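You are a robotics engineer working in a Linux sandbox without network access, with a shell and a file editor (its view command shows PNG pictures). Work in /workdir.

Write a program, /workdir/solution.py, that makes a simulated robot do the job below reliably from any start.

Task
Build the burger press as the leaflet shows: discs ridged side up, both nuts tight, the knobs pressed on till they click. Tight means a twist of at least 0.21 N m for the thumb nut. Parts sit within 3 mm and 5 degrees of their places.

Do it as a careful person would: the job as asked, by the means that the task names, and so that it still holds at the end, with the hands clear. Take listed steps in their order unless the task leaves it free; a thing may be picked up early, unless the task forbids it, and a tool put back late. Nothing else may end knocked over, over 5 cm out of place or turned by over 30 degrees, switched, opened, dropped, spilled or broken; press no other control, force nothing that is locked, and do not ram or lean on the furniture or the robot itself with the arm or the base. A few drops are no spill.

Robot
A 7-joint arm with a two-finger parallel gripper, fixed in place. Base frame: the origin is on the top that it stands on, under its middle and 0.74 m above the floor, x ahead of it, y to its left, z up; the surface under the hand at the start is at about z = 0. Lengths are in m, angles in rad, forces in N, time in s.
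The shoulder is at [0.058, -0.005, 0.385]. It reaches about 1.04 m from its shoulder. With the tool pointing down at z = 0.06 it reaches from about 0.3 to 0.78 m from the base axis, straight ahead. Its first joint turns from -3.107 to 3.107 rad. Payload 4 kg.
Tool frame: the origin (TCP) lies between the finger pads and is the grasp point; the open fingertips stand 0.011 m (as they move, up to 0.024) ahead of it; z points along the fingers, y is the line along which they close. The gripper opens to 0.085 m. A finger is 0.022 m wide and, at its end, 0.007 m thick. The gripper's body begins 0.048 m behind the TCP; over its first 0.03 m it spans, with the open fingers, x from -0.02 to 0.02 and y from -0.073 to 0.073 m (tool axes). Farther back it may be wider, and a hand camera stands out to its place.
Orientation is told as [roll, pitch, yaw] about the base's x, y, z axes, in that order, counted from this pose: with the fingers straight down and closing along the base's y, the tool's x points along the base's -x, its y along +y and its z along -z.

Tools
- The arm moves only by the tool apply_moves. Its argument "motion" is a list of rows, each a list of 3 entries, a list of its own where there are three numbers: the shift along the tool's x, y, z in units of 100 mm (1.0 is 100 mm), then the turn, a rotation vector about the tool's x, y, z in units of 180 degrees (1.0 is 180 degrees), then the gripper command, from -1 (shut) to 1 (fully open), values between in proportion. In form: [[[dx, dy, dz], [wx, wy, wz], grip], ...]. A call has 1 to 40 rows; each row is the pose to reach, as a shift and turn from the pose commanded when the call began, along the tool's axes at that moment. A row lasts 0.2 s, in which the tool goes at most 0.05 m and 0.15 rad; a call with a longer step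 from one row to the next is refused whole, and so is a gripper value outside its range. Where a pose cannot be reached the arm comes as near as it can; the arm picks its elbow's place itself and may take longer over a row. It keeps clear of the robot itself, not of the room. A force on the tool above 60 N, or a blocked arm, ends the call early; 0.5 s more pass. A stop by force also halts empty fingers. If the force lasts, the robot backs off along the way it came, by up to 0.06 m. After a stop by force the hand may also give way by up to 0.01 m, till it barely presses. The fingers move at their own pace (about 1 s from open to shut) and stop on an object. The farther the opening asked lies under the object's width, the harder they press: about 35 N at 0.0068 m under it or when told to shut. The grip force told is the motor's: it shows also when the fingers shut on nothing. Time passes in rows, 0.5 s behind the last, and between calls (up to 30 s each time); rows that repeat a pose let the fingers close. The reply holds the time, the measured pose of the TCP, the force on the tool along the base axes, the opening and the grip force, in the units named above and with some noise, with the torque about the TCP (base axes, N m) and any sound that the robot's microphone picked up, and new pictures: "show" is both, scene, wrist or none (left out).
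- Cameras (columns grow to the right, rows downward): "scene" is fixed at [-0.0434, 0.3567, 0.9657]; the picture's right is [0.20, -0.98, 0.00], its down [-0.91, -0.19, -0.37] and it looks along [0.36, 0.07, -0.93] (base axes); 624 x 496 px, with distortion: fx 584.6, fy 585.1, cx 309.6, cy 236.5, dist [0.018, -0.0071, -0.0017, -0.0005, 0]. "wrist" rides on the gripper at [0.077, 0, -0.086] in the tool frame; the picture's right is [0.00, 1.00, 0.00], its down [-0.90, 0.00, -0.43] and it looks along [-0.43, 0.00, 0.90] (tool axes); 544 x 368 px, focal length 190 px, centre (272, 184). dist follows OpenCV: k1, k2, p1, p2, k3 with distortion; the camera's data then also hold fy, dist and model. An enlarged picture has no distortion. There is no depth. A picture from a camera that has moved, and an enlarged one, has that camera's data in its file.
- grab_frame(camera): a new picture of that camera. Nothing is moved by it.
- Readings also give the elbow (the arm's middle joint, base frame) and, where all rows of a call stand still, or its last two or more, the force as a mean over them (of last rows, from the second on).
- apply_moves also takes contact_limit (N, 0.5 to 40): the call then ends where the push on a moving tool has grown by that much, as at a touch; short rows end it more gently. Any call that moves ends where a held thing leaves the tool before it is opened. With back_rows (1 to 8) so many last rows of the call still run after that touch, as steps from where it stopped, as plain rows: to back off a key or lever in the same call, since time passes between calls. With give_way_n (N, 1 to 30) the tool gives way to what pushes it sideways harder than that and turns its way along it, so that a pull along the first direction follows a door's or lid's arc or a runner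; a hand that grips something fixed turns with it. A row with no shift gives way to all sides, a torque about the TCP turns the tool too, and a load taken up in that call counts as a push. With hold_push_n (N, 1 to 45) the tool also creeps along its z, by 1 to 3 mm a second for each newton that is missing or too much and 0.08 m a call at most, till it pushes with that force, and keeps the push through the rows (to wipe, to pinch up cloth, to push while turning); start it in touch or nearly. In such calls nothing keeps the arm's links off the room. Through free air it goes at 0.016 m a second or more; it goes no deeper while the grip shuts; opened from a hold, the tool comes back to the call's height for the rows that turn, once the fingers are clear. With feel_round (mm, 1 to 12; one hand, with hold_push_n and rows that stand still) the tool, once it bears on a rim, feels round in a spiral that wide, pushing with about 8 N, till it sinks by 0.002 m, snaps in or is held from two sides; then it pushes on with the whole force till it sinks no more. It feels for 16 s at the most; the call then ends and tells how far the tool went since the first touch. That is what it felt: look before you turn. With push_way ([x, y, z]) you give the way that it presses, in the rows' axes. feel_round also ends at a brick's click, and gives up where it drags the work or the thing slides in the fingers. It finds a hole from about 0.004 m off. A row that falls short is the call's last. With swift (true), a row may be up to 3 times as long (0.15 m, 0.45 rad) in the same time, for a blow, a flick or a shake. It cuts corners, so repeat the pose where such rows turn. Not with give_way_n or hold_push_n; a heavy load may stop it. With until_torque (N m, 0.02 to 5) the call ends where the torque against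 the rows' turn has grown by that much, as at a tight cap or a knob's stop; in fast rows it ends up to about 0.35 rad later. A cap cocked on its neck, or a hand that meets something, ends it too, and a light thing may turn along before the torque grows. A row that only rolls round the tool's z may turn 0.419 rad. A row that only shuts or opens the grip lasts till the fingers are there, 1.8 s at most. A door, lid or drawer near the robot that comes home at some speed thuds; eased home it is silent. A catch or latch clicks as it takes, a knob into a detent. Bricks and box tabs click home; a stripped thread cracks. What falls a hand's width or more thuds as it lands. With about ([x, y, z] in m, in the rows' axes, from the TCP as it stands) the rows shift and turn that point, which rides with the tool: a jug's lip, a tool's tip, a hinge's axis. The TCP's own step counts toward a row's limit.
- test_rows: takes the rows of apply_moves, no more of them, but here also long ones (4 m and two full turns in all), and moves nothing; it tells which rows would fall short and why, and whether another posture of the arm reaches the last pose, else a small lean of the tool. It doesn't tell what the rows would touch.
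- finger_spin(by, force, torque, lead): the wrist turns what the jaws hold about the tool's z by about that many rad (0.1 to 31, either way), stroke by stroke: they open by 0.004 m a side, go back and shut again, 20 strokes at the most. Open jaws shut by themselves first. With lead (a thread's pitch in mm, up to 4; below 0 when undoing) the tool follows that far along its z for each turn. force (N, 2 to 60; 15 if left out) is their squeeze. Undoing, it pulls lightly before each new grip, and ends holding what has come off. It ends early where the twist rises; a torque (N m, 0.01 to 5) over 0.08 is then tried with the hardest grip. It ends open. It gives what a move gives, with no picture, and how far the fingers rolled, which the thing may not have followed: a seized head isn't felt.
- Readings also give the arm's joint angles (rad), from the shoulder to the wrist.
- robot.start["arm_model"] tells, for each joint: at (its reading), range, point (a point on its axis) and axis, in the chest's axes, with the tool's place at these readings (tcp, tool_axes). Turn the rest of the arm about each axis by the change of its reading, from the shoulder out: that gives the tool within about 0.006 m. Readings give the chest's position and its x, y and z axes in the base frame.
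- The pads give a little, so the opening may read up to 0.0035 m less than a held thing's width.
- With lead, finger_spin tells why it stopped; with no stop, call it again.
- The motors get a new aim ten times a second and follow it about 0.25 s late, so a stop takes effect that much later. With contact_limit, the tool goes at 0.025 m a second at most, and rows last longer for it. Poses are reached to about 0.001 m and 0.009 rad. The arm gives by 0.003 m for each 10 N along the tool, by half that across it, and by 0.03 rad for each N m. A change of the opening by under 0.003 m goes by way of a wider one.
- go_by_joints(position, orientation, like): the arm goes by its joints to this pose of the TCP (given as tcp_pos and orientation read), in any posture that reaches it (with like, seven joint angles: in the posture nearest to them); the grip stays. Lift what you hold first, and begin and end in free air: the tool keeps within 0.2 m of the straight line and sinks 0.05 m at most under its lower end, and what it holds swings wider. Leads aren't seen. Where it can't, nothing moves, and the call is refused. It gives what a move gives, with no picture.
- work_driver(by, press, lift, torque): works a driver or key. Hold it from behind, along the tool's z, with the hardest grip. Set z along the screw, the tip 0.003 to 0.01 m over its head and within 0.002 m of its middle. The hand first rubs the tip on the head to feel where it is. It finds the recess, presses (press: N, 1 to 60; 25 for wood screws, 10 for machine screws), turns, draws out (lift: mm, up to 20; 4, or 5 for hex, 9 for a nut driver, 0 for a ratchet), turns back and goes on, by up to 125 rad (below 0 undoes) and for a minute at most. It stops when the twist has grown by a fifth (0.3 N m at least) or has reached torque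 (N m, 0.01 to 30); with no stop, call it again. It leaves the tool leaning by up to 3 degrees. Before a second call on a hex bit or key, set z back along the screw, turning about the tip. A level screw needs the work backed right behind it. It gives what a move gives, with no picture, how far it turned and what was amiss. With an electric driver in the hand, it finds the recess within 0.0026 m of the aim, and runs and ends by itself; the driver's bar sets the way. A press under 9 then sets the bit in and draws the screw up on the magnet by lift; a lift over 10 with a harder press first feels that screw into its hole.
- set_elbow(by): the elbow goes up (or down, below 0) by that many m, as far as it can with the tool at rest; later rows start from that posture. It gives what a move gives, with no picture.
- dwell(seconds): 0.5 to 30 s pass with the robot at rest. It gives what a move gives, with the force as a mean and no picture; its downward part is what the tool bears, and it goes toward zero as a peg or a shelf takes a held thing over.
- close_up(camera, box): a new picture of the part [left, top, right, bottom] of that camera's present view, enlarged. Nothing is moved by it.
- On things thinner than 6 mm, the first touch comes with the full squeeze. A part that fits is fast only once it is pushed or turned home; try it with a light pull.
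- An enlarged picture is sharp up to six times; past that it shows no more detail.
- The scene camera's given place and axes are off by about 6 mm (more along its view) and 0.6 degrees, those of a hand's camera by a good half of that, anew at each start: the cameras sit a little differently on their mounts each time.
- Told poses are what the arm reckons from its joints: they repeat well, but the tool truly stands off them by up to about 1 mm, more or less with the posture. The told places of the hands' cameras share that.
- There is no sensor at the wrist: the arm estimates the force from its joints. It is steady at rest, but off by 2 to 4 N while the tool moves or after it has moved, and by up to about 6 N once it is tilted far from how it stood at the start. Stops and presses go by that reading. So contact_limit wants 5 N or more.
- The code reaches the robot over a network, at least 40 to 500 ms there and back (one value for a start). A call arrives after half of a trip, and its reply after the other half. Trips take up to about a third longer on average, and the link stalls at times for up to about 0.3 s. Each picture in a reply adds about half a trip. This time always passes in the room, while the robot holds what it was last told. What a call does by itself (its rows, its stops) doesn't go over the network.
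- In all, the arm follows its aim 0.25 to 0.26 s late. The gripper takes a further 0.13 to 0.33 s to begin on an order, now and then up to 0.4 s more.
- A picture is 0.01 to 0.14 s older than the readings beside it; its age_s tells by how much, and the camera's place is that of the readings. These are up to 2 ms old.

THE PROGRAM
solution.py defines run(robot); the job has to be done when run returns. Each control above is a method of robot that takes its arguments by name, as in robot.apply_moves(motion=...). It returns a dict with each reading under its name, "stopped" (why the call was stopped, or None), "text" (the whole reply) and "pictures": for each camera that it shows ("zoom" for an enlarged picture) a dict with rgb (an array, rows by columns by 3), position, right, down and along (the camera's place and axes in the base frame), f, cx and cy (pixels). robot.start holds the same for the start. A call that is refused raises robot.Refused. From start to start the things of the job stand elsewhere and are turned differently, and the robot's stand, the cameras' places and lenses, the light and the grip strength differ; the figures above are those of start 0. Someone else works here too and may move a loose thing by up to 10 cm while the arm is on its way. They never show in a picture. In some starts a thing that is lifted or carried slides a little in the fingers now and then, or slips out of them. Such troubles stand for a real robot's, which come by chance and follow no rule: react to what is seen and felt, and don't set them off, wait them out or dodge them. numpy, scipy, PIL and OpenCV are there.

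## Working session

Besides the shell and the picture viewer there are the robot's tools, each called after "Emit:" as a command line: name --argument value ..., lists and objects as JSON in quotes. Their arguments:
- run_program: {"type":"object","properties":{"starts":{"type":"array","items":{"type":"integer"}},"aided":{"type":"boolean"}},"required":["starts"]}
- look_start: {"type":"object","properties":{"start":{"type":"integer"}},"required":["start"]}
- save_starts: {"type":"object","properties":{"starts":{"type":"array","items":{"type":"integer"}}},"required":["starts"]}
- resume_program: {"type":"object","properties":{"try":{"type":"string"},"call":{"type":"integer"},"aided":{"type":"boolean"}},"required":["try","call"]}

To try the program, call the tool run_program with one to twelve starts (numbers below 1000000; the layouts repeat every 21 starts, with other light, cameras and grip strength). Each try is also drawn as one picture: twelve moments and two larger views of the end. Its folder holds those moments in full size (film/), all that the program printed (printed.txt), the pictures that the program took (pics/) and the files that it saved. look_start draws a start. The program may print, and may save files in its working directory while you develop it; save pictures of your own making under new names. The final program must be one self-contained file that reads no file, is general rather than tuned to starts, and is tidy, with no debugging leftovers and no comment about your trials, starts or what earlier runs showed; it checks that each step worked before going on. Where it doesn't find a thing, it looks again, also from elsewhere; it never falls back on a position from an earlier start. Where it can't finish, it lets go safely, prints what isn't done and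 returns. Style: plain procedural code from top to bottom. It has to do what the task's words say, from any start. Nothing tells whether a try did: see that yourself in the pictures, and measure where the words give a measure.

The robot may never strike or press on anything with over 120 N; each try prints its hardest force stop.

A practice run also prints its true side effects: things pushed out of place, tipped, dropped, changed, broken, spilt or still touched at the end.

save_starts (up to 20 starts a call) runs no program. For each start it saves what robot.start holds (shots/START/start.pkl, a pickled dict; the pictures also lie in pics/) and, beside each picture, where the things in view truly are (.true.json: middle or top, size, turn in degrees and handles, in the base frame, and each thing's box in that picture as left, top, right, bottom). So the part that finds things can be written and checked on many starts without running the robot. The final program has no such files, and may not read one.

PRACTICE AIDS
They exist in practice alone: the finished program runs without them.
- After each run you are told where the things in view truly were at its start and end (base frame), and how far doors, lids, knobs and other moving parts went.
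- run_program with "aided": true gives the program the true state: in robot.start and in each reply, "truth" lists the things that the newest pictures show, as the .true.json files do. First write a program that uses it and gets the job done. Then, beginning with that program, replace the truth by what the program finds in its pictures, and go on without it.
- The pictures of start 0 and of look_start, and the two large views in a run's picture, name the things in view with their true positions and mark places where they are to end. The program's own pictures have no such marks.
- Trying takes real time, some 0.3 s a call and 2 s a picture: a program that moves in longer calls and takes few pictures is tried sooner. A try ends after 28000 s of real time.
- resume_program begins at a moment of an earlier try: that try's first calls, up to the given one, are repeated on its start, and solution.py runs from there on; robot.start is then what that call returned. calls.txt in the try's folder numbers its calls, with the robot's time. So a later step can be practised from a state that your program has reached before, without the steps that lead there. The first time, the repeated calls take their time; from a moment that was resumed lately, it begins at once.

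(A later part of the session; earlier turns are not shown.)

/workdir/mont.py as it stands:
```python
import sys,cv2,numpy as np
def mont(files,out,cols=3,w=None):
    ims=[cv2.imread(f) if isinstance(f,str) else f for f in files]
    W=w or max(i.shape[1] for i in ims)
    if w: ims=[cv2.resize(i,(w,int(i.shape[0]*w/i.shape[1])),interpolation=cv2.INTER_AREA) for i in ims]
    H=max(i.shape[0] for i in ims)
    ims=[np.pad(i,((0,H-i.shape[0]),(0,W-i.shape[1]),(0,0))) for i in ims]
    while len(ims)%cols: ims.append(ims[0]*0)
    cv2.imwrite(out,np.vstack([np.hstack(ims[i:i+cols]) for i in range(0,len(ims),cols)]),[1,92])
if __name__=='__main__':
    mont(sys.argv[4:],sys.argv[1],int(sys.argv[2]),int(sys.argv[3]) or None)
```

Emit:
run_program --starts '[120,121,122,123,124,125,126,127,128,129,130]' --aided false

```text
start 120: the program ran to its end; ended at 1029 s after 629 calls; force stops 0; side effects: none; picture: runs/038_start120/film.png
truly, at the start (base frame, m): press base middle [0.385, 0.262, 0.051], turned -7.0 degrees; ridged disc middle [0.34, 0.128, 0.006], turned 10.0 degrees; mould ring middle [0.084, 0.302, 0.026], turned 0.0 degrees; press punch middle [0.317, 0.396, 0.05], turned -123.0 degrees; spacer sleeve middle [0.86, 0.404, 0.024], turned -129.0 degrees; ridged disc middle [0.421, 0.1, 0.006], turned 87.0 degrees; mould ring middle [0.444, 0.39, 0.018], turned -30.0 degrees; press punch middle [0.242, 0.393, 0.055], turned 109.0 degrees; spacer sleeve middle [0.778, 0.072, 0.024], turned 12.0 degrees; press bridge middle [0.608, 0.228, 0.014], turned -93.0 degrees; thumb nut middle [0.82, 0.148, 0.014], turned -149.0 degrees; punch knob middle [0.766, 0.361, 0.023], turned 44.0 degrees; thumb nut middle [0.572, 0.424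, 0.017], turned 39.0 degrees; punch knob middle [0.684, 0.081, 0.015], turned 58.0 degrees; press leaflet middle [0.37, 0.557, 0.133], turned 0.0 degrees; mould board middle [0.13, 0.302, 0.004], turned 0.0 degrees
truly, at the end (base frame, m): press base middle [0.385, 0.261, 0.051], turned -7.0 degrees; mould ring middle [0.427, 0.256, 0.038], turned -17.0 degrees; press punch middle [0.427, 0.256, 0.082], turned -179.0 degrees; spacer sleeve middle [0.484, 0.249, 0.044], turned -126.0 degrees; mould ring middle [0.345, 0.267, 0.038], turned -79.0 degrees; press punch middle [0.345, 0.267, 0.082], turned 103.0 degrees; spacer sleeve middle [0.286, 0.275, 0.044], turned 1.0 degrees; press bridge middle [0.385, 0.262, 0.074], turned 173.0 degrees; thumb nut middle [0.286, 0.274, 0.089], turned 156.0 degrees; punch knob middle [0.345, 0.267, 0.135], turned 27.0 degrees; thumb nut middle [0.485, 0.249, 0.089], turned -53.0 degrees; punch knob middle [0.427, 0.256, 0.135], turned 41.0 degrees; press leaflet middle [0.37, 0.557, 0.133], turned 0.0 degrees; mould board middle [0.13, 0.302, 0.004], turned 0.0 degrees; press parts board middle [0.68, 0.297, 0.009], turned 0.0 degrees
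A nut is tight at 0.28 N m.
A nut is tight at 0.26 N m.
The burger press is built.

start 121: the program ran to its end; ended at 1112 s after 631 calls; force stops 0; side effects: none; picture: runs/038_start121/film.png
truly, at the start (base frame, m): press base middle [0.394, 0.036, 0.051], turned -143.0 degrees; ridged disc middle [0.497, -0.038, 0.006], turned -131.0 degrees; mould ring middle [0.569, 0.027, 0.018], turned 129.0 degrees; press punch middle [0.72, 0.187, 0.058], turned -35.0 degrees; spacer sleeve middle [0.134, -0.18, 0.032], turned -147.0 degrees; ridged disc middle [0.436, -0.091, 0.006], turned -104.0 degrees; mould ring middle [0.355, 0.188, 0.018], turned 47.0 degrees; press punch middle [0.607, 0.198, 0.058], turned 103.0 degrees; spacer sleeve middle [0.347, -0.097, 0.01], turned 115.0 degrees; press bridge middle [0.258, -0.355, 0.014], turned -135.0 degrees; thumb nut middle [0.216, -0.192, 0.017], turned 173.0 degrees; punch knob middle [0.231, 0.077, 0.015], turned -120.0 degrees; thumb nut middle [0.329, 0.123, 0.009], turned 53.0 degrees; punch knob middle [0.235, -0.093, 0.023], turned -85.0 degrees; press leaflet middle [0.627, -0.16, 0.133], turned -135.0 degrees; press parts board middle [0.224, -0.196, 0.009], turned -135.0 degrees
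truly, at the end (base frame, m): press base middle [0.394, 0.036, 0.051], turned -143.0 degrees; mould ring middle [0.361, 0.011, 0.038], turned 159.0 degrees; press punch middle [0.361, 0.011, 0.082], turned -17.0 degrees; mould ring middle [0.427, 0.061, 0.038], turned 45.0 degrees; press punch middle [0.427, 0.061, 0.082], turned 120.0 degrees; press bridge middle [0.394, 0.036, 0.074], turned 36.0 degrees; thumb nut middle [0.475, 0.095, 0.089], turned -101.0 degrees; punch knob middle [0.361, 0.011, 0.135], turned -115.0 degrees; thumb nut middle [0.314, -0.024, 0.089], turned 46.0 degrees; punch knob middle [0.427, 0.061, 0.135], turned -84.0 degrees; press leaflet middle [0.627, -0.16, 0.133], turned -135.0 degrees; mould board middle [0.623, 0.203, 0.004], turned -139.0 degrees; press parts board middle [0.224, -0.196, 0.009], turned -135.0 degrees
A nut is tight at 0.42 N m.
A nut is tight at 0.37 N m.
The burger press is built.

start 122: the program ran to its end; ended at 1588 s after 806 calls; force stops 0; side effects: none; picture: runs/038_start122/film.png
truly, at the start (base frame, m): press base middle [0.403, 0.17, 0.051], turned 98.0 degrees; ridged disc middle [0.029, 0.291, 0.013], turned -139.0 degrees; mould ring middle [0.156, 0.325, 0.026], turned -133.0 degrees; press punch middle [0.04, 0.402, 0.058], turned 160.0 degrees; spacer sleeve middle [0.504, 0.23, 0.01], turned 85.0 degrees; ridged disc middle [0.249, 0.295, 0.01], turned 172.0 degrees; mould ring middle [0.271, 0.383, 0.018], turned 108.0 degrees; press punch middle [0.363, 0.384, 0.05], turned -51.0 degrees; spacer sleeve middle [0.714, 0.185, 0.032], turned 10.0 degrees; press bridge middle [0.71, 0.361, 0.014], turned 88.0 degrees; thumb nut middle [0.644, 0.446, 0.009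], turned 48.0 degrees; punch knob middle [0.677, 0.123, 0.015], turned 173.0 degrees; thumb nut middle [0.55, 0.162, 0.013], turned 2.0 degrees; punch knob middle [0.789, 0.316, 0.023], turned 126.0 degrees
truly, at the end (base frame, m): press base middle [0.403, 0.17, 0.051], turned 98.0 degrees; mould ring middle [0.398, 0.211, 0.038], turned -10.0 degrees; press punch middle [0.397, 0.211, 0.082], turned 167.0 degrees; mould ring middle [0.41, 0.13, 0.038], turned 150.0 degrees; press punch middle [0.409, 0.13, 0.082], turned -1.0 degrees; press bridge middle [0.403, 0.17, 0.074], turned 98.0 degrees; thumb nut middle [0.389, 0.269, 0.089], turned 90.0 degrees; punch knob middle [0.409, 0.13, 0.135], turned -106.0 degrees; thumb nut middle [0.417, 0.071, 0.089], turned 32.0 degrees; punch knob middle [0.397, 0.211, 0.135], turned -128.0 degrees; press leaflet middle [0.389, 0.562, 0.133], turned 0.0 degrees; mould board middle [0.13, 0.302, 0.004], turned 0.0 degrees; press parts board middle [0.68, 0.297, 0.009], turned 0.0 degrees
A ring slipped out of the fingers.
A ring slipped out of the fingers.
A nut is tight at 0.26 N m.
A nut is tight at 0.21 N m.
A knob slipped out of the fingers.
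The burger press is built.

start 123: the program ran to its end; ended at 1080 s after 594 calls; force stops 0; side effects: none; picture: runs/038_start123/film.png
truly, at the start (base frame, m): press base middle [0.316, 0.076, 0.051], turned -53.0 degrees; ridged disc middle [0.586, 0.286, 0.014], turned -135.0 degrees; mould ring middle [0.672, 0.261, 0.026], turned 145.0 degrees; press punch middle [0.725, 0.15, 0.058], turned -82.0 degrees; spacer sleeve middle [0.088, -0.232, 0.032], turned -139.0 degrees; ridged disc middle [0.615, 0.105, 0.014], turned -22.0 degrees; mould ring middle [0.347, 0.3, 0.018], turned -57.0 degrees; press punch middle [0.541, 0.029, 0.05], turned -85.0 degrees; spacer sleeve middle [0.408, -0.069, 0.024], turned 135.0 degrees; press bridge middle [0.28, -0.317, 0.021], turned 24.0 degrees; thumb nut middle [0.181, -0.099, 0.017], turned -85.0 degrees; punch knob middle [-0.029, -0.184, 0.015], turned -87.0 degrees; thumb nut middle [0.394, -0.135, 0.009], turned 35.0 degrees; punch knob middle [0.139, -0.277, 0.023], turned 77.0 degrees; press leaflet middle [0.627, -0.16, 0.133], turned -135.0 degrees; press parts board middle [0.224, -0.196, 0.009], turned -135.0 degrees
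truly, at the end (base frame, m): press base middle [0.316, 0.076, 0.051], turned -53.0 degrees; mould ring middle [0.34, 0.043, 0.038], turned 73.0 degrees; press punch middle [0.34, 0.044, 0.082], turned -155.0 degrees; mould ring middle [0.291, 0.109, 0.038], turned -160.0 degrees; press punch middle [0.291, 0.11, 0.082], turned -147.0 degrees; press bridge middle [0.315, 0.077, 0.074], turned -53.0 degrees; thumb nut middle [0.256, 0.157, 0.089], turned 105.0 degrees; punch knob middle [0.291, 0.11, 0.135], turned 65.0 degrees; thumb nut middle [0.375, -0.004, 0.089], turned -40.0 degrees; punch knob middle [0.34, 0.044, 0.135], turned 96.0 degrees; press parts board middle [0.224, -0.196, 0.009], turned -135.0 degrees; mould board middle [0.617, 0.189, 0.004], turned -135.0 degrees
A nut is tight at 0.33 N m.
A nut is tight at 0.42 N m.
The burger press is built.

start 124: the program ran to its end; ended at 1153 s after 589 calls; force stops 0; side effects: none; picture: runs/038_start124/film.png
truly, at the start (base frame, m): press base middle [0.384, 0.175, 0.051], turned -44.0 degrees; ridged disc middle [0.656, 0.356, 0.014], turned -135.0 degrees; mould ring middle [0.6, 0.125, 0.018], turned -22.0 degrees; press punch middle [0.762, 0.351, 0.054], turned 73.0 degrees; spacer sleeve middle [0.553, 0.063, 0.024], turned -104.0 degrees; ridged disc middle [0.591, 0.291, 0.014], turned -135.0 degrees; mould ring middle [0.703, 0.233, 0.026], turned 55.0 degrees; press punch middle [0.847, 0.272, 0.054], turned 38.0 degrees; spacer sleeve middle [0.127, -0.204, 0.024], turned 70.0 degrees; press bridge middle [0.358, -0.189, 0.024], turned -135.0 degrees; thumb nut middle [0.515, -0.27, 0.009], turned -126.0 degrees; punch knob middle [0.511, -0.029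, 0.015], turned -158.0 degrees; thumb nut middle [0.461, -0.075, 0.009], turned -32.0 degrees; punch knob middle [0.435, -0.302, 0.015], turned 13.0 degrees; press leaflet middle [0.698, -0.09, 0.133], turned -135.0 degrees; mould board middle [0.687, 0.26, 0.004], turned -135.0 degrees
truly, at the end (base frame, m): press base middle [0.384, 0.175, 0.051], turned -44.0 degrees; mould ring middle [0.355, 0.204, 0.038], turned -80.0 degrees; press punch middle [0.355, 0.204, 0.082], turned -5.0 degrees; mould ring middle [0.413, 0.145, 0.038], turned -7.0 degrees; press punch middle [0.413, 0.146, 0.082], turned -63.0 degrees; press bridge middle [0.384, 0.175, 0.074], turned 136.0 degrees; thumb nut middle [0.455, 0.105, 0.089], turned -133.0 degrees; punch knob middle [0.413, 0.146, 0.135], turned 168.0 degrees; thumb nut middle [0.312, 0.245, 0.089], turned -128.0 degrees; punch knob middle [0.355, 0.204, 0.135], turned 7.0 degrees; press parts board middle [0.295, -0.125, 0.009], turned -135.0 degrees; mould board middle [0.687, 0.26, 0.004], turned -135.0 degrees
A nut is tight at 0.41 N m.
A nut is tight at 0.41 N m.
The burger press is built.

start 125: the program ran to its end; ended at 1134 s after 668 calls; force stops 0; side effects: none; picture: runs/038_start125/film.png
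truly, at the start (base frame, m): press base middle [0.378, -0.031, 0.051], turned -45.0 degrees; ridged disc middle [0.412, 0.094, 0.006], turned 110.0 degrees; mould ring middle [0.19, 0.228, 0.026], turned -57.0 degrees; press punch middle [0.25, 0.341, 0.058], turned -154.0 degrees; spacer sleeve middle [0.446, -0.357, 0.024], turned -167.0 degrees; ridged disc middle [0.245, 0.077, 0.014], turned -34.0 degrees; mould ring middle [0.335, 0.202, 0.026], turned 161.0 degrees; press punch middle [0.218, -0.031, 0.05], turned -128.0 degrees; spacer sleeve middle [0.504, -0.001, 0.024], turned -168.0 degrees; press bridge middle [0.772, -0.256, 0.017], turned -32.0 degrees; thumb nut middle [0.682, -0.362, 0.009], turned 39.0 degrees; punch knob middle [0.561, -0.234, 0.023], turned -26.0 degrees; thumb nut middle [0.609, -0.144, 0.017], turned 100.0 degrees; punch knob middle [0.715, -0.319, 0.015], turned -148.0 degrees; press parts board middle [0.62, -0.2, 0.009], turned -45.0 degrees; press leaflet middle [0.636, 0.148, 0.133], turned -44.0 degrees
truly, at the end (base frame, m): press base middle [0.378, -0.031, 0.051], turned -45.0 degrees; mould ring middle [0.408, -0.06, 0.038], turned -155.0 degrees; press punch middle [0.35, -0.001, 0.082], turned 107.0 degrees; spacer sleeve middle [0.308, 0.04, 0.044], turned -10.0 degrees; mould ring middle [0.35, -0.001, 0.038], turned 73.0 degrees; press punch middle [0.407, -0.06, 0.082], turned -113.0 degrees; spacer sleeve middle [0.45, -0.101, 0.044], turned 150.0 degrees; press bridge middle [0.378, -0.03, 0.074], turned -45.0 degrees; thumb nut middle [0.307, 0.04, 0.089], turned 40.0 degrees; punch knob middle [0.407, -0.06, 0.135], turned -42.0 degrees; thumb nut middle [0.449, -0.101, 0.089], turned 37.0 degrees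; punch knob middle [0.35, -0.001, 0.135], turned -176.0 degrees; mould board middle [0.235, 0.192, 0.004], turned -45.0 degrees; press leaflet middle [0.636, 0.148, 0.133], turned -44.0 degrees; press parts board middle [0.62, -0.2, 0.009], turned -45.0 degrees
A nut is tight at 0.41 N m.
A nut slipped out of the fingers.
A nut is tight at 0.31 N m.
A knob slipped out of the fingers.
The burger press is built.

start 126: the program ran to its end; ended at 1264 s after 792 calls; force stops 0; side effects: none; picture: runs/038_start126/film.png
truly, at the start (base frame, m): press base middle [0.252, 0.51, 0.051], turned -90.0 degrees; ridged disc middle [0.129, 0.633, 0.006], turned -141.0 degrees; mould ring middle [0.373, 0.524, 0.018], turned -67.0 degrees; press punch middle [0.381, 0.71, 0.058], turned 179.0 degrees; spacer sleeve middle [0.302, 0.093, 0.032], turned 139.0 degrees; ridged disc middle [0.138, 0.538, 0.006], turned -7.0 degrees; mould ring middle [0.397, 0.636, 0.018], turned -10.0 degrees; press punch middle [0.317, 0.818, 0.058], turned 97.0 degrees; spacer sleeve middle [0.366, 0.448, 0.024], turned 72.0 degrees; press bridge middle [0.387, 0.22, 0.024], turned -90.0 degrees; thumb nut middle [0.239, 0.343, 0.017], turned 70.0 degrees; punch knob middle [0.54, 0.252, 0.015], turned -142.0 degrees; thumb nut middle [0.342, 0.225, 0.017], turned -179.0 degrees; punch knob middle [0.25, 0.107, 0.023], turned -134.0 degrees; press parts board middle [0.297, 0.22, 0.009], turned -90.0 degrees; press leaflet middle [0.56, 0.519, 0.133], turned -89.0 degrees
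truly, at the end (base frame, m): press base middle [0.252, 0.51, 0.051], turned -90.0 degrees; mould ring middle [0.252, 0.47, 0.038], turned -41.0 degrees; press punch middle [0.251, 0.552, 0.082], turned 176.0 degrees; mould ring middle [0.251, 0.552, 0.038], turned 19.0 degrees; press punch middle [0.252, 0.47, 0.082], turned 92.0 degrees; press bridge middle [0.252, 0.51, 0.074], turned -90.0 degrees; thumb nut middle [0.252, 0.41, 0.089], turned 84.0 degrees; punch knob middle [0.252, 0.47, 0.135], turned -168.0 degrees; thumb nut middle [0.252, 0.61, 0.089], turned -156.0 degrees; punch knob middle [0.251, 0.552, 0.135], turned 60.0 degrees; mould board middle [0.302, 0.77, 0.004], turned -90.0 degrees; press leaflet middle [0.56, 0.519, 0.133], turned -89.0 degrees; press parts board middle [0.297, 0.22, 0.009], turned -90.0 degrees
A ring slipped out of the fingers.
A nut is tight at 0.22 N m.
A nut is tight at 0.23 N m.
A knob slipped out of the fingers.
The burger press is built.

start 127: the program ran to its end; ended at 1095 s after 625 calls; force stops 0; side effects: none; picture: runs/038_start127/film.png
truly, at the start (base frame, m): press base middle [0.449, -0.036, 0.051], turned -124.0 degrees; ridged disc middle [0.441, 0.136, 0.006], turned 15.0 degrees; mould ring middle [0.286, 0.015, 0.023], turned 175.0 degrees; press punch middle [0.24, 0.302, 0.054], turned 43.0 degrees; spacer sleeve middle [0.496, -0.347, 0.024], turned -99.0 degrees; ridged disc middle [0.222, -0.068, 0.006], turned 3.0 degrees; mould ring middle [0.303, 0.124, 0.026], turned -45.0 degrees; press punch middle [0.301, 0.244, 0.058], turned -163.0 degrees; spacer sleeve middle [0.337, -0.151, 0.024], turned -176.0 degrees; press bridge middle [0.701, -0.132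, 0.021], turned -131.0 degrees; thumb nut middle [0.701, -0.313, 0.017], turned 38.0 degrees; punch knob middle [0.646, -0.385, 0.023], turned 92.0 degrees; thumb nut middle [0.748, -0.335, 0.017], turned -163.0 degrees; punch knob middle [0.419, -0.248, 0.015], turned 24.0 degrees
truly, at the end (base frame, m): press base middle [0.449, -0.036, 0.051], turned -124.0 degrees; mould ring middle [0.472, -0.002, 0.038], turned -83.0 degrees; press punch middle [0.472, -0.002, 0.082], turned 41.0 degrees; spacer sleeve middle [0.504, 0.047, 0.044], turned -8.0 degrees; mould ring middle [0.427, -0.07, 0.038], turned -22.0 degrees; press punch middle [0.427, -0.07, 0.082], turned -149.0 degrees; spacer sleeve middle [0.393, -0.119, 0.044], turned -140.0 degrees; press bridge middle [0.449, -0.036, 0.074], turned -124.0 degrees; thumb nut middle [0.393, -0.119, 0.089], turned 101.0 degrees; punch knob middle [0.472, -0.002, 0.135], turned -179.0 degrees; thumb nut middle [0.504, 0.047, 0.089], turned -94.0 degrees; punch knob middle [0.427, -0.07, 0.135], turned 112.0 degrees; press leaflet middle [0.634, 0.167, 0.133], turned -45.0 degrees; mould board middle [0.27, 0.157, 0.004], turned -45.0 degrees; press parts board middle [0.672, -0.25, 0.009], turned -42.0 degrees
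A punch slipped out of the fingers.
A nut is tight at 0.47 N m.
A nut is tight at 0.36 N m.
The burger press is built.

start 128: the program ran to its end; ended at 1290 s after 670 calls; force stops 0; side effects: none; picture: runs/038_start128/film.png
truly, at the start (base frame, m): press base middle [0.39, -0.033, 0.051], turned -50.0 degrees; ridged disc middle [0.468, 0.084, 0.006], turned 126.0 degrees; mould ring middle [0.272, 0.15, 0.026], turned 156.0 degrees; press punch middle [0.238, 0.302, 0.058], turned -65.0 degrees; spacer sleeve middle [0.723, -0.012, 0.024], turned 102.0 degrees; ridged disc middle [0.241, -0.051, 0.006], turned -40.0 degrees; mould ring middle [0.326, -0.163, 0.018], turned 133.0 degrees; press punch middle [0.331, 0.223, 0.058], turned -45.0 degrees; spacer sleeve middle [0.585, -0.138, 0.032], turned -144.0 degrees; press bridge middle [0.724, -0.119, 0.014], turned -130.0 degrees; thumb nut middle [0.566, -0.015, 0.009], turned -148.0 degrees; punch knob middle [0.735, -0.047, 0.015], turned 43.0 degrees; thumb nut middle [0.753, -0.281, 0.014], turned -134.0 degrees; punch knob middle [0.505, -0.421, 0.015], turned -94.0 degrees; press leaflet middle [0.585, 0.203, 0.133], turned -45.0 degrees; press parts board middle [0.62, -0.2, 0.009], turned -45.0 degrees
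truly, at the end (base frame, m): press base middle [0.39, -0.033, 0.051], turned -50.0 degrees; mould ring middle [0.416, -0.065, 0.038], turned 151.0 degrees; press punch middle [0.416, -0.065, 0.082], turned -167.0 degrees; spacer sleeve middle [0.326, 0.043, 0.044], turned 93.0 degrees; mould ring middle [0.365, -0.002, 0.038], turned 113.0 degrees; press punch middle [0.365, -0.002, 0.082], turned -133.0 degrees; spacer sleeve middle [0.454, -0.11, 0.044], turned -176.0 degrees; press bridge middle [0.39, -0.033, 0.074], turned 130.0 degrees; thumb nut middle [0.454, -0.11, 0.089], turned 154.0 degrees; punch knob middle [0.365, -0.002, 0.135], turned 142.0 degrees; thumb nut middle [0.326, 0.043, 0.089], turned -164.0 degrees; punch knob middle [0.416, -0.065, 0.135], turned -100.0 degrees; press leaflet middle [0.585, 0.203, 0.133], turned -45.0 degrees; mould board middle [0.235, 0.192, 0.004], turned -45.0 degrees; press parts board middle [0.62, -0.2, 0.009], turned -45.0 degrees
A nut is tight at 0.28 N m.
A nut is tight at 0.23 N m.
The burger press is built.

start 129: the program ran to its end; ended at 1201 s after 557 calls; force stops 0; side effects: none; picture: runs/038_start129/film.png
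truly, at the start (base frame, m): press base middle [0.284, 0.22, 0.051], turned -94.0 degrees; ridged disc middle [0.215, 0.538, 0.014], turned -98.0 degrees; mould ring middle [0.305, 0.526, 0.026], turned -98.0 degrees; press punch middle [0.423, 0.501, 0.058], turned 112.0 degrees; spacer sleeve middle [0.402, 0.272, 0.024], turned -107.0 degrees; ridged disc middle [0.135, 0.269, 0.006], turned 94.0 degrees; mould ring middle [0.177, 0.345, 0.018], turned -175.0 degrees; press punch middle [0.387, 0.34, 0.053], turned -90.0 degrees; spacer sleeve middle [0.164, 0.117, 0.024], turned -71.0 degrees; press bridge middle [0.389, -0.182, 0.021], turned -102.0 degrees; thumb nut middle [0.205, -0.268, 0.009], turned 53.0 degrees; punch knob middle [0.132, -0.069, 0.015], turned -24.0 degrees; thumb nut middle [0.179, -0.232, 0.014], turned -167.0 degrees; punch knob middle [0.405, 0.193, 0.015], turned -85.0 degrees; press leaflet middle [0.557, 0.23, 0.133], turned -90.0 degrees
truly, at the end (base frame, m): press base middle [0.284, 0.22, 0.051], turned -94.0 degrees; mould ring middle [0.281, 0.178, 0.038], turned -70.0 degrees; press punch middle [0.287, 0.26, 0.082], turned -169.0 degrees; spacer sleeve middle [0.29, 0.32, 0.044], turned -59.0 degrees; mould ring middle [0.287, 0.26, 0.038], turned -154.0 degrees; press punch middle [0.281, 0.178, 0.082], turned -85.0 degrees; spacer sleeve middle [0.278, 0.12, 0.044], turned 159.0 degrees; press bridge middle [0.284, 0.22, 0.074], turned 86.0 degrees; thumb nut middle [0.277, 0.12, 0.089], turned 174.0 degrees; punch knob middle [0.287, 0.26, 0.135], turned 116.0 degrees; thumb nut middle [0.291, 0.32, 0.089], turned -146.0 degrees; punch knob middle [0.281, 0.178, 0.135], turned -26.0 degrees; press leaflet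 middle [0.557, 0.23, 0.133], turned -90.0 degrees; mould board middle [0.298, 0.48, 0.004], turned -98.0 degrees
A nut is tight at 0.37 N m.
A nut is tight at 0.36 N m.
The burger press is built.

start 130: the program ran to its end; ended at 1134 s after 592 calls; force stops 0; side effects: none; picture: runs/038_start130/film.png
truly, at the start (base frame, m): press base middle [0.34, 0.252, 0.051], turned 0.0 degrees; ridged disc middle [0.257, 0.143, 0.006], turned -125.0 degrees; mould ring middle [0.232, 0.366, 0.018], turned 7.0 degrees; press punch middle [0.316, 0.38, 0.05], turned -1.0 degrees; spacer sleeve middle [0.495, 0.324, 0.032], turned -38.0 degrees; ridged disc middle [0.125, 0.287, 0.014], turned -25.0 degrees; mould ring middle [0.137, 0.405, 0.026], turned 128.0 degrees; press punch middle [0.045, 0.321, 0.058], turned -95.0 degrees; spacer sleeve middle [0.452, 0.138, 0.024], turned -91.0 degrees; press bridge middle [0.673, 0.345, 0.02], turned 173.0 degrees; thumb nut middle [0.79, 0.14, 0.009], turned 3.0 degrees; punch knob middle [0.651, 0.172, 0.023], turned 81.0 degrees; thumb nut middle [0.589, 0.518, 0.009], turned 130.0 degrees; punch knob middle [0.39, 0.415, 0.015], turned -1.0 degrees; press parts board middle [0.611, 0.299, 0.009], turned -1.0 degrees
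truly, at the end (base frame, m): press base middle [0.34, 0.252, 0.051], turned 0.0 degrees; mould ring middle [0.382, 0.252, 0.038], turned -48.0 degrees; press punch middle [0.381, 0.252, 0.082], turned -53.0 degrees; spacer sleeve middle [0.44, 0.252, 0.044], turned -75.0 degrees; mould ring middle [0.299, 0.253, 0.038], turned 50.0 degrees; press punch middle [0.299, 0.253, 0.082], turned 167.0 degrees; spacer sleeve middle [0.24, 0.252, 0.044], turned -115.0 degrees; press bridge middle [0.34, 0.253, 0.074], turned 180.0 degrees; thumb nut middle [0.24, 0.252, 0.089], turned -39.0 degrees; punch knob middle [0.381, 0.252, 0.135], turned 69.0 degrees; thumb nut middle [0.44, 0.252, 0.089], turned 108.0 degrees; punch knob middle [0.299, 0.253, 0.135], turned -56.0 degrees; press leaflet middle [0.32, 0.557, 0.133], turned 0.0 degrees; press parts board middle [0.611, 0.3, 0.009], turned -1.0 degrees; mould board middle [0.08, 0.302, 0.004], turned 0.0 degrees
A nut slipped out of the fingers.
A nut is tight at 0.37 N m.
A nut is tight at 0.37 N m.
The burger press is built.
```

```bash
cd /workdir && cp solution.py good038.py && export OMP_NUM_THREADS=1 OPENBLAS_NUM_THREADS=1 && cat x/proof.py && python3 x/proof.py v/p38a.jpg 038_start120:0.385,0.262,-7 038_start121:0.394,0.036,-143 038_start122:0.403,0.17,98 038_start123:0.316,0.076,-53 038_start124:0.384,0.175,-44 038_start125:0.378,-0.031,-45 && python3 x/proof.py v/p38b.jpg 038_start126:0.252,0.51,-90 038_start127:0.449,-0.036,-124 038_start128:0.39,-0.033,-50 038_start129:0.284,0.22,-94 038_start130:0.34,0.252,0; cat x/nutyaw.py
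```

```text
# proof.py out.jpg run:x,y,deg ... : crops of the discs before the rings go on, and of the nuts at the end
import sys,glob,json,numpy as np,cv2
rows=[]
for a in sys.argv[2:]:
    run,b=a.split(':'); x,y,d=map(float,b.split(',')); u=np.array([np.cos(np.radians(d)),np.sin(np.radians(d)),0])
    cams=[(f,json.load(open(f))) for f in sorted(glob.glob(f'runs/{run}/pics/*_zoom.json'),key=lambda s:int(s.split('/')[-1].split('_')[0]))]
    row=[]
    for off,z,r,kind in [(-.041,.026,.0265,'d'),(.041,.026,.0265,'d'),(-.1,.089,.0145,'n'),(.1,.089,.0145,'n')]:
        p=np.array([x,y,z])+off*u; c=[]
        for f,j in cams:
            v=p-j['position']; q=np.array([v@j['right'],v@j['down'],v@j['along']])
            px=j['f']*q[:2]/q[2]+[j['cx'],j['cy']]; s=j['f']/q[2]
            if q[2]>0 and np.linalg.norm(px-[272,184])/s<(.009 if kind=='d' else .011):
                if kind=='n':
                    im=cv2.imread(f[:-4]+'png')[130:240,220:330].astype(float)+4
                    if ((im[...,1]/im[...,0]>1.9)&(im[...,2]/im[...,1]<1.7)).mean()<.2 or ((im[...,2]/im[...,1]>1.9).mean()>.2): continue
                c.append((f,px,s))
        if not c: row.append(np.zeros((160,160,3),np.uint8)); continue
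        f,px,s=c[-1]
        if kind=='d':
            n=lambda f:int(f.split('/')[-1].split('_')[0])
            f,px,s=[k for k in c if n(k[0])<n(c[0][0])+25][-1]
        im=cv2.imread(f[:-4]+'png'); k=80/((r+.009)*s)
        t=cv2.warpAffine(im,np.array([[k,0,80-k*px[0]],[0,k,80-k*px[1]]]),(160,160),flags=cv2.INTER_AREA)
        cv2.putText(t,run.split('start')[1]+':'+f.split('/')[-1][:-10],(2,12),0,.4,(0,255,255),1); row.append(t)
    rows.append(np.hstack(row))
if len(rows)%2: rows.append(rows[0]*0)
cv2.imwrite(sys.argv[1],np.vstack([np.hstack(rows[i:i+2]) for i in range(0,len(rows),2)]))
import re,sys,pickle,numpy as np
for d in sys.argv[1:]:
    L=open(d+'/log.txt').read().split('\n'); g=max(map(float,re.findall(r' g=([\d.]+)','\n'.join(L)))); out=[]; n=-99; y0=0
    def yaw(v,p):
        t=pickle.load(open(f'{d}/w{int(v):03d}.pkl','rb'))['truth']
        y=[x['yaw'] for x in t if 'nut' in x['name'] and np.linalg.norm(x['centre'][:2]-np.array(eval(p))[:2]/1e3)<.01]
        return y[0] if y else np.nan
    for l in L:
        m=re.search(r'# line_up nut .*<(\[.*?\]).* v(\d+)$',l)
        if m: y0=yaw(m[2],m[1]); n=0
        m=re.search(r'fit (?:spin_down|nudged) nut \(v(\d+)\) <(\[.*?\])',l)
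        if m:
            n+=1
            if n>2 and "80.0]" in l or "spin_down" in l and n>2: out.append(f'{(y0-yaw(m[1],m[2])+180)%360-180:.0f}')
        if l.startswith('# fit_part nut'): out.append('||')
    print(d[-8:],g,' '.join(out))
```

View /workdir/v/p38a.jpg

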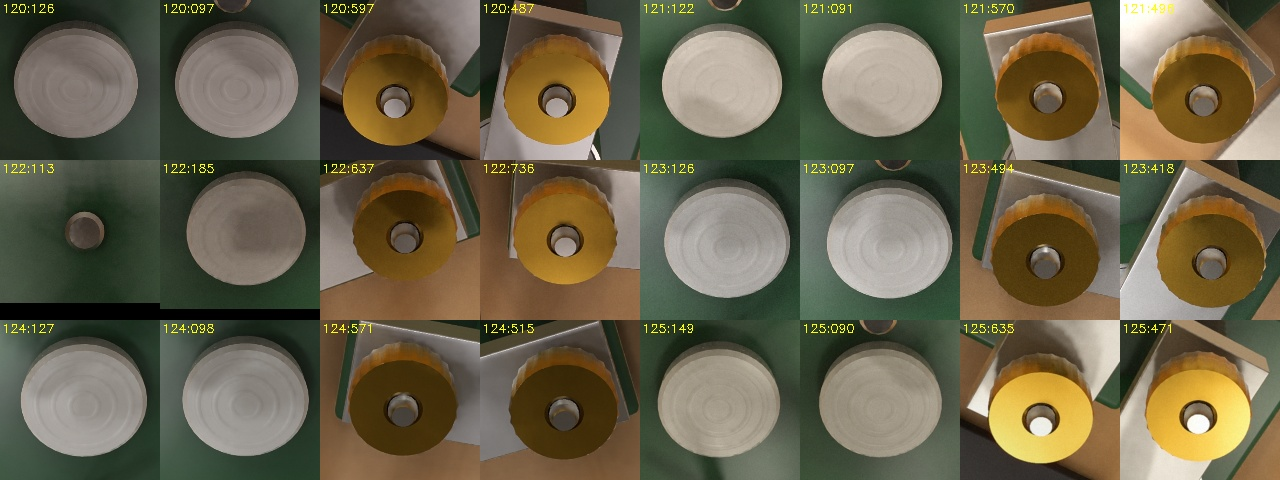

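View /workdir/v/p38b.jpg

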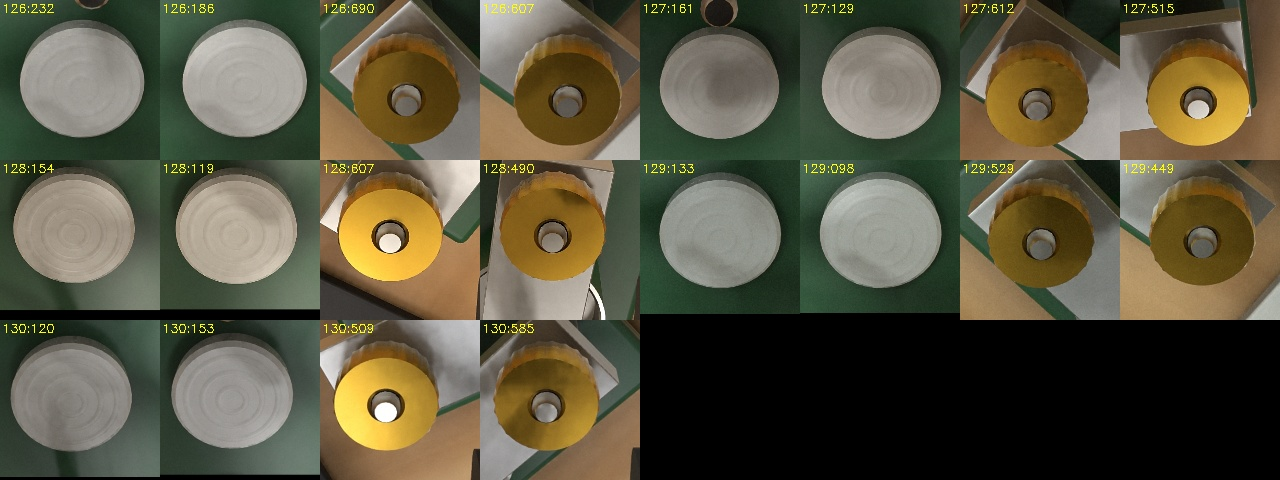

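View /workdir/runs/038_start122/film.png

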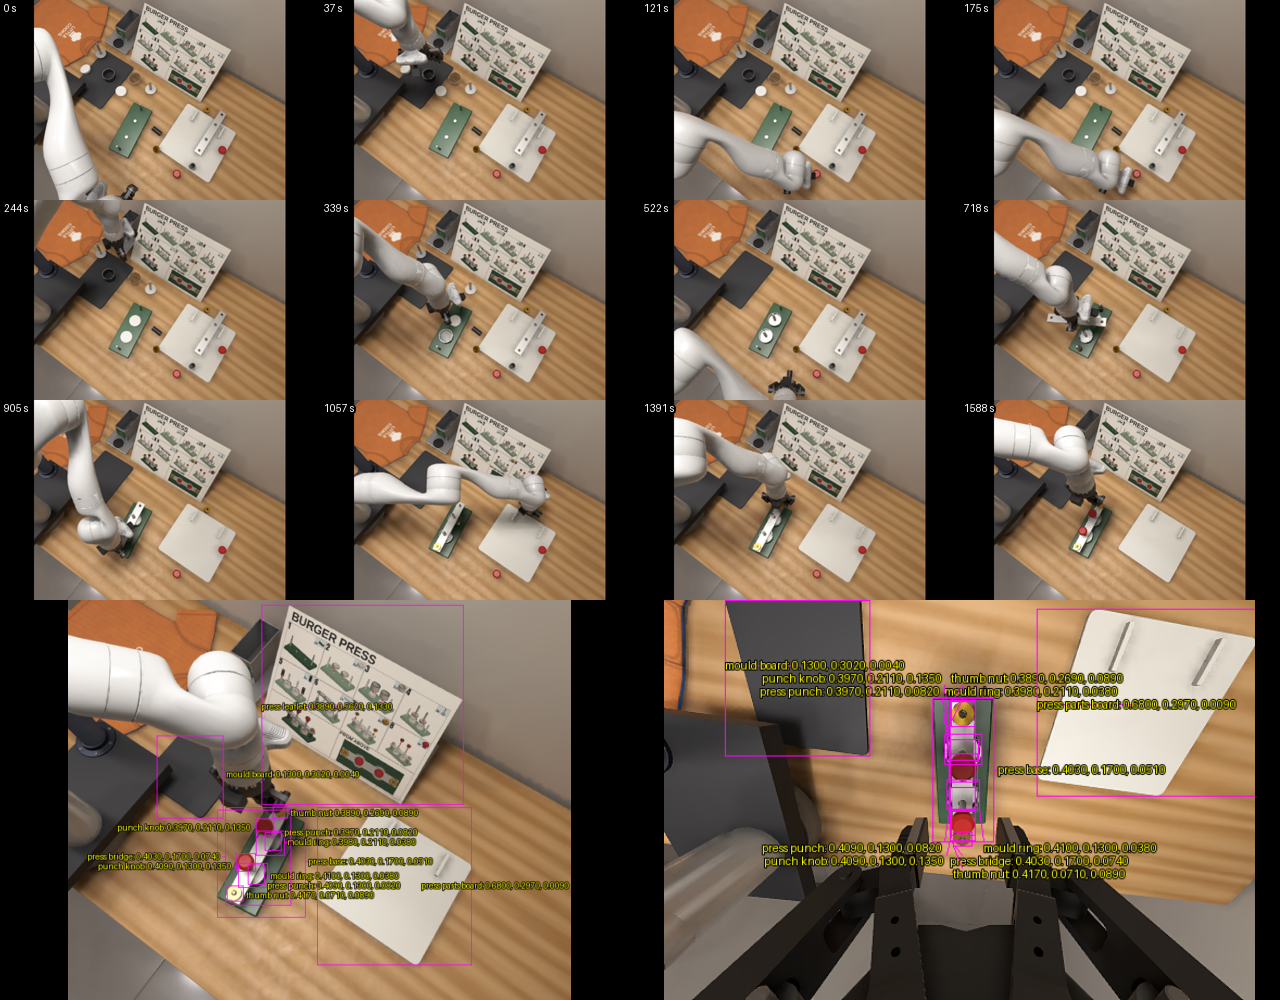

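```bash
cd /workdir && ls runs/038_start122/pics/*_zoom.png | sed 's/.*\///' | awk -F_ '$1>=110 && $1<=135' | tr '\n' ' '; F=$(ls runs/038_start122/pics/*_zoom.png | awk -F'/' '{n=$NF; sub(/_.*/,"",n); if (n+0>=113 && n+0<=130) print $0}'); python3 mont.py v/d122.jpg 4 320 $F; for s in 120 122 126 128; do echo "== $s"; grep -n "finger_spin" runs/038_start$s/calls.txt | cut -c1-150; done | head -70
```

```text
112_zoom.png 113_zoom.png 117_zoom.png 125_zoom.png 128_zoom.png 132_zoom.png == 120
411:411 479.0 s finger_spin
414:414 525.9 s finger_spin
417:417 572.8 s finger_spin
420:420 609.9 s finger_spin
424:424 639.5 s finger_spin
515:515 772.9 s finger_spin
519:519 809.5 s finger_spin
522:522 855.8 s finger_spin
525:525 893.1 s finger_spin
529:529 922.9 s finger_spin
== 122
552:552 810.5 s finger_spin
555:555 858.1 s finger_spin
558:558 905.1 s finger_spin
561:561 952.6 s finger_spin
564:564 993.0 s finger_spin
639:639 1139.3 s finger_spin
642:642 1176.9 s finger_spin
646:646 1214.0 s finger_spin
649:649 1261.4 s finger_spin
652:652 1294.3 s finger_spin
655:655 1328.6 s finger_spin
658:658 1391.0 s finger_spin
== 126
528:528 560.0 s finger_spin
531:531 607.4 s finger_spin
534:534 644.6 s finger_spin
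537:537 691.4 s finger_spin
540:540 743.2 s finger_spin
588:588 826.7 s finger_spin
591:591 874.1 s finger_spin
594:594 921.7 s finger_spin
597:597 959.4 s finger_spin
600:600 1026.3 s finger_spin
== 128
394:394 552.5 s finger_spin
397:397 599.4 s finger_spin
400:400 647.1 s finger_spin
403:403 684.9 s finger_spin
407:407 730.5 s finger_spin
523:523 922.8 s finger_spin
527:527 961.2 s finger_spin
530:530 1009.4 s finger_spin
533:533 1047.3 s finger_spin
537:537 1088.9 s finger_spin
```

View /workdir/v/d122.jpg

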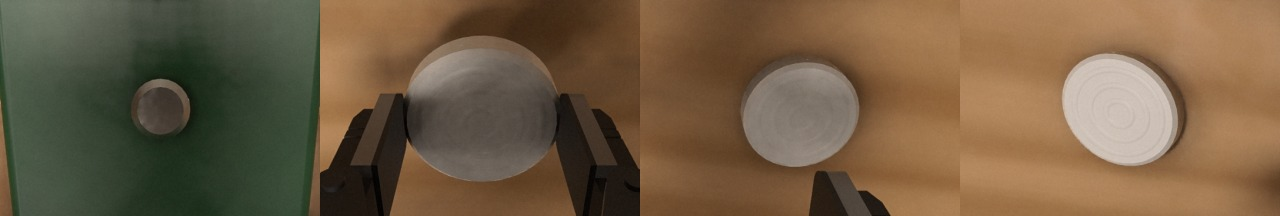

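```bash
cd /workdir && F=$(ls runs/038_start122/pics/*_zoom.png | awk -F'/' '{n=$NF; sub(/_.*/,"",n); if (n+0>=135 && n+0<=160) print $0}'); echo $F; python3 mont.py v/d122.jpg 4 320 $F; sed -n '650,740p' runs/038_start122/calls.txt | cut -c1-60 | awk '{printf "%s; ", $0}'
```

```text
runs/038_start122/pics/137_zoom.png runs/038_start122/pics/141_zoom.png runs/038_start122/pics/142_zoom.png runs/038_start122/pics/144_zoom.png runs/038_start122/pics/146_zoom.png runs/038_start122/pics/151_zoom.png runs/038_start122/pics/154_zoom.png runs/038_start122/pics/157_zoom.png
650 1261.7 s close_up; 651 1263.4 s apply_moves; 652 1294.3 s finger_spin; 653 1294.7 s close_up; 654 1296.3 s apply_moves; 655 1328.6 s finger_spin; 656 1328.9 s close_up; 657 1330.6 s apply_moves; 658 1391.0 s finger_spin; 659 1391.2 s close_up; 660 1394.0 s apply_moves; 661 1395.8 s dwell; 662 1397.4 s apply_moves; 663 1398.4 s apply_moves; 664 1399.4 s apply_moves; 665 1400.4 s apply_moves; 666 1401.4 s apply_moves; 667 1402.4 s apply_moves; 668 1403.4 s apply_moves; 669 1404.4 s apply_moves; 670 1405.4 s apply_moves; 671 1406.5 s apply_moves; 672 1407.5 s apply_moves; 673 1408.5 s apply_moves; 674 1409.5 s apply_moves; 675 1410.5 s apply_moves; 676 1411.5 s apply_moves; 677 1412.9 s apply_moves; 678 1414.5 s apply_moves; 679 1414.8 s close_up; 680 1415.3 s test_rows; 681 1417.7 s apply_moves; 682 1418.0 s close_up; 683 1418.5 s test_rows; 684 1420.8 s apply_moves; 685 1421.1 s close_up; 686 1424.3 s apply_moves; 687 1424.6 s test_rows; 688 1426.8 s apply_moves; 689 1427.2 s close_up; 690 1428.4 s apply_moves; 691 1431.1 s apply_moves; 692 1432.7 s apply_moves; 693 1434.7 s apply_moves; 694 1435.0 s close_up; 695 1435.5 s test_rows; 696 1439.6 s apply_moves; 697 1439.9 s close_up; 698 1440.5 s close_up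; 699 1442.3 s apply_moves; 700 1442.6 s close_up; 701 1443.8 s apply_moves; 702 1444.1 s close_up; 703 1445.3 s apply_moves; 704 1445.6 s close_up; 705 1447.5 s apply_moves; 706 1449.3 s apply_moves; 707 1450.3 s apply_moves; 708 1452.2 s apply_moves; 709 1453.8 s apply_moves; 710 1454.1 s close_up; 711 1454.6 s test_rows; 712 1457.7 s apply_moves; 713 1458.0 s close_up; 714 1458.6 s test_rows; 715 1461.4 s apply_moves; 716 1461.7 s close_up; 717 1465.1 s apply_moves; 718 1465.4 s test_rows; 719 1467.7 s apply_moves; 720 1468.0 s close_up; 721 1469.3 s apply_moves; 722 1471.4 s apply_moves; 723 1473.0 s apply_moves; 724 1474.8 s apply_moves; 725 1475.1 s close_up; 726 1475.8 s test_rows; 727 1480.0 s apply_moves; 728 1480.3 s close_up; 729 1483.1 s apply_moves; 730 1485.0 s apply_moves; 731 1486.6 s apply_moves; 732 1488.2 s apply_moves; 733 1488.5 s test_rows; 734 1490.5 s apply_moves; 735 1490.8 s close_up; 736 1491.4 s test_rows; 737 1493.6 s apply_moves; 738 1493.9 s close_up; 739 1496.0 s test_rows; 740 1498.2 s apply_moves; 
```

View /workdir/v/d122.jpg

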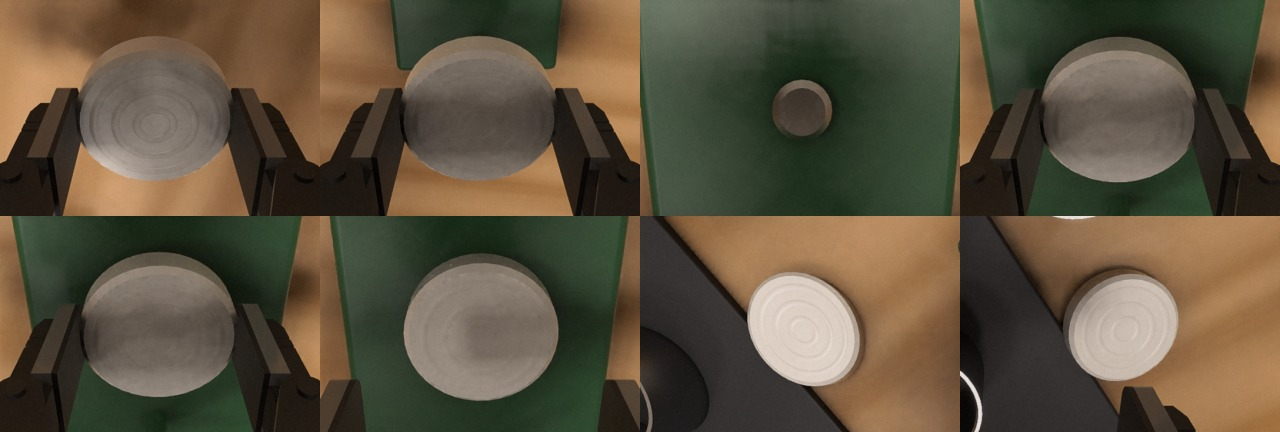

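```bash
cd /workdir && cat > solution.py <<'EOF'
def run(robot):
    for thing in robot.grab_frame(camera="wrist")["truth"]:
        if "nut" in thing["name"]:
            print(thing)
EOF
```

```text
(no output)
```

Emit:
resume_program --try "038_start122" --call 638 --aided true

```text
start 122: the program ran to its end; ended at 1104 s after 1 calls; force stops 0; side effects: none; picture: runs/039_start122/film.png
truly, at the start (base frame, m): press base middle [0.403, 0.17, 0.051], turned 98.0 degrees; ridged disc middle [0.029, 0.291, 0.013], turned -139.0 degrees; mould ring middle [0.156, 0.325, 0.026], turned -133.0 degrees; press punch middle [0.04, 0.402, 0.058], turned 160.0 degrees; spacer sleeve middle [0.504, 0.23, 0.01], turned 85.0 degrees; ridged disc middle [0.249, 0.295, 0.01], turned 172.0 degrees; mould ring middle [0.271, 0.383, 0.018], turned 108.0 degrees; press punch middle [0.363, 0.384, 0.05], turned -51.0 degrees; spacer sleeve middle [0.714, 0.185, 0.032], turned 10.0 degrees; press bridge middle [0.71, 0.361, 0.014], turned 88.0 degrees; thumb nut middle [0.644, 0.446, 0.009], turned 48.0 degrees; punch knob middle [0.677, 0.123, 0.015], turned 173.0 degrees; thumb nut middle [0.55, 0.162, 0.013], turned 2.0 degrees; punch knob middle [0.789, 0.316, 0.023], turned 126.0 degrees
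truly, at the end (base frame, m): press base middle [0.403, 0.17, 0.051], turned 98.0 degrees; mould ring middle [0.398, 0.211, 0.038], turned -10.0 degrees; press punch middle [0.398, 0.211, 0.082], turned 167.0 degrees; mould ring middle [0.41, 0.13, 0.038], turned 150.0 degrees; press punch middle [0.409, 0.13, 0.082], turned -1.0 degrees; spacer sleeve middle [0.389, 0.269, 0.044], turned 86.0 degrees; press bridge middle [0.403, 0.17, 0.074], turned 98.0 degrees; thumb nut middle [0.389, 0.269, 0.096], turned 112.0 degrees; punch knob middle [0.677, 0.123, 0.015], turned 173.0 degrees; thumb nut middle [0.417, 0.071, 0.089], turned 32.0 degrees; punch knob middle [0.789, 0.316, 0.023], turned 126.0 degrees; mould board middle [0.13, 0.302, 0.004], turned 0.0 degrees; press leaflet middle [0.389, 0.562, 0.133], turned 0.0 degrees; press parts board middle [0.68, 0.297, 0.009], turned 0.0 degrees
{'name': 'thumb nut', 'centre': [0.389, 0.269, 0.096], 'size': [0.029, 0.029, 0.018], 'yaw': 112.0, 'tilt': 0, 'foot_top_z': [0.087, 0.105]}
{'name': 'thumb nut', 'centre': [0.417, 0.071, 0.089], 'size': [0.029, 0.029, 0.018], 'yaw': 32.0, 'tilt': 0, 'foot_top_z': [0.08, 0.098]}
```

Emit:
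resume_program --try "038_start126" --call 527 --aided true

```text
start 126: the program ran to its end; ended at 525 s after 1 calls; force stops 0; side effects: none; picture: runs/040_start126/film.png
truly, at the start (base frame, m): press base middle [0.252, 0.51, 0.051], turned -90.0 degrees; ridged disc middle [0.129, 0.633, 0.006], turned -141.0 degrees; mould ring middle [0.373, 0.524, 0.018], turned -67.0 degrees; press punch middle [0.381, 0.71, 0.058], turned 179.0 degrees; spacer sleeve middle [0.302, 0.093, 0.032], turned 139.0 degrees; ridged disc middle [0.138, 0.538, 0.006], turned -7.0 degrees; mould ring middle [0.397, 0.636, 0.018], turned -10.0 degrees; press punch middle [0.317, 0.818, 0.058], turned 97.0 degrees; spacer sleeve middle [0.366, 0.448, 0.024], turned 72.0 degrees; press bridge middle [0.387, 0.22, 0.024], turned -90.0 degrees; thumb nut middle [0.239, 0.343, 0.017], turned 70.0 degrees; punch knob middle [0.54, 0.252, 0.015], turned -142.0 degrees; thumb nut middle [0.342, 0.225, 0.017], turned -179.0 degrees; punch knob middle [0.25, 0.107, 0.023], turned -134.0 degrees; press parts board middle [0.297, 0.22, 0.009], turned -90.0 degrees; press leaflet middle [0.56, 0.519, 0.133], turned -89.0 degrees
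truly, at the end (base frame, m): press base middle [0.252, 0.51, 0.051], turned -90.0 degrees; mould ring middle [0.252, 0.47, 0.038], turned -41.0 degrees; press punch middle [0.251, 0.552, 0.082], turned 176.0 degrees; mould ring middle [0.251, 0.552, 0.038], turned 19.0 degrees; press punch middle [0.252, 0.47, 0.082], turned 92.0 degrees; press bridge middle [0.252, 0.51, 0.074], turned -90.0 degrees; thumb nut middle [0.252, 0.41, 0.096], turned 105.0 degrees; punch knob middle [0.54, 0.252, 0.015], turned -142.0 degrees; punch knob middle [0.25, 0.107, 0.023], turned -134.0 degrees; press parts board middle [0.297, 0.22, 0.009], turned -90.0 degrees; press leaflet middle [0.56, 0.519, 0.133], turned -89.0 degrees; mould board middle [0.302, 0.77, 0.004], turned -90.0 degrees
{'name': 'thumb nut', 'centre': [0.252, 0.41, 0.096], 'size': [0.029, 0.029, 0.018], 'yaw': 105.0, 'tilt': 0, 'foot_top_z': [0.087, 0.105]}
{'name': 'thumb nut', 'centre': [0.342, 0.225, 0.017], 'size': [0.029, 0.029, 0.018], 'yaw': -179.0, 'tilt': 0, 'foot_top_z': [0.008, 0.026]}
```

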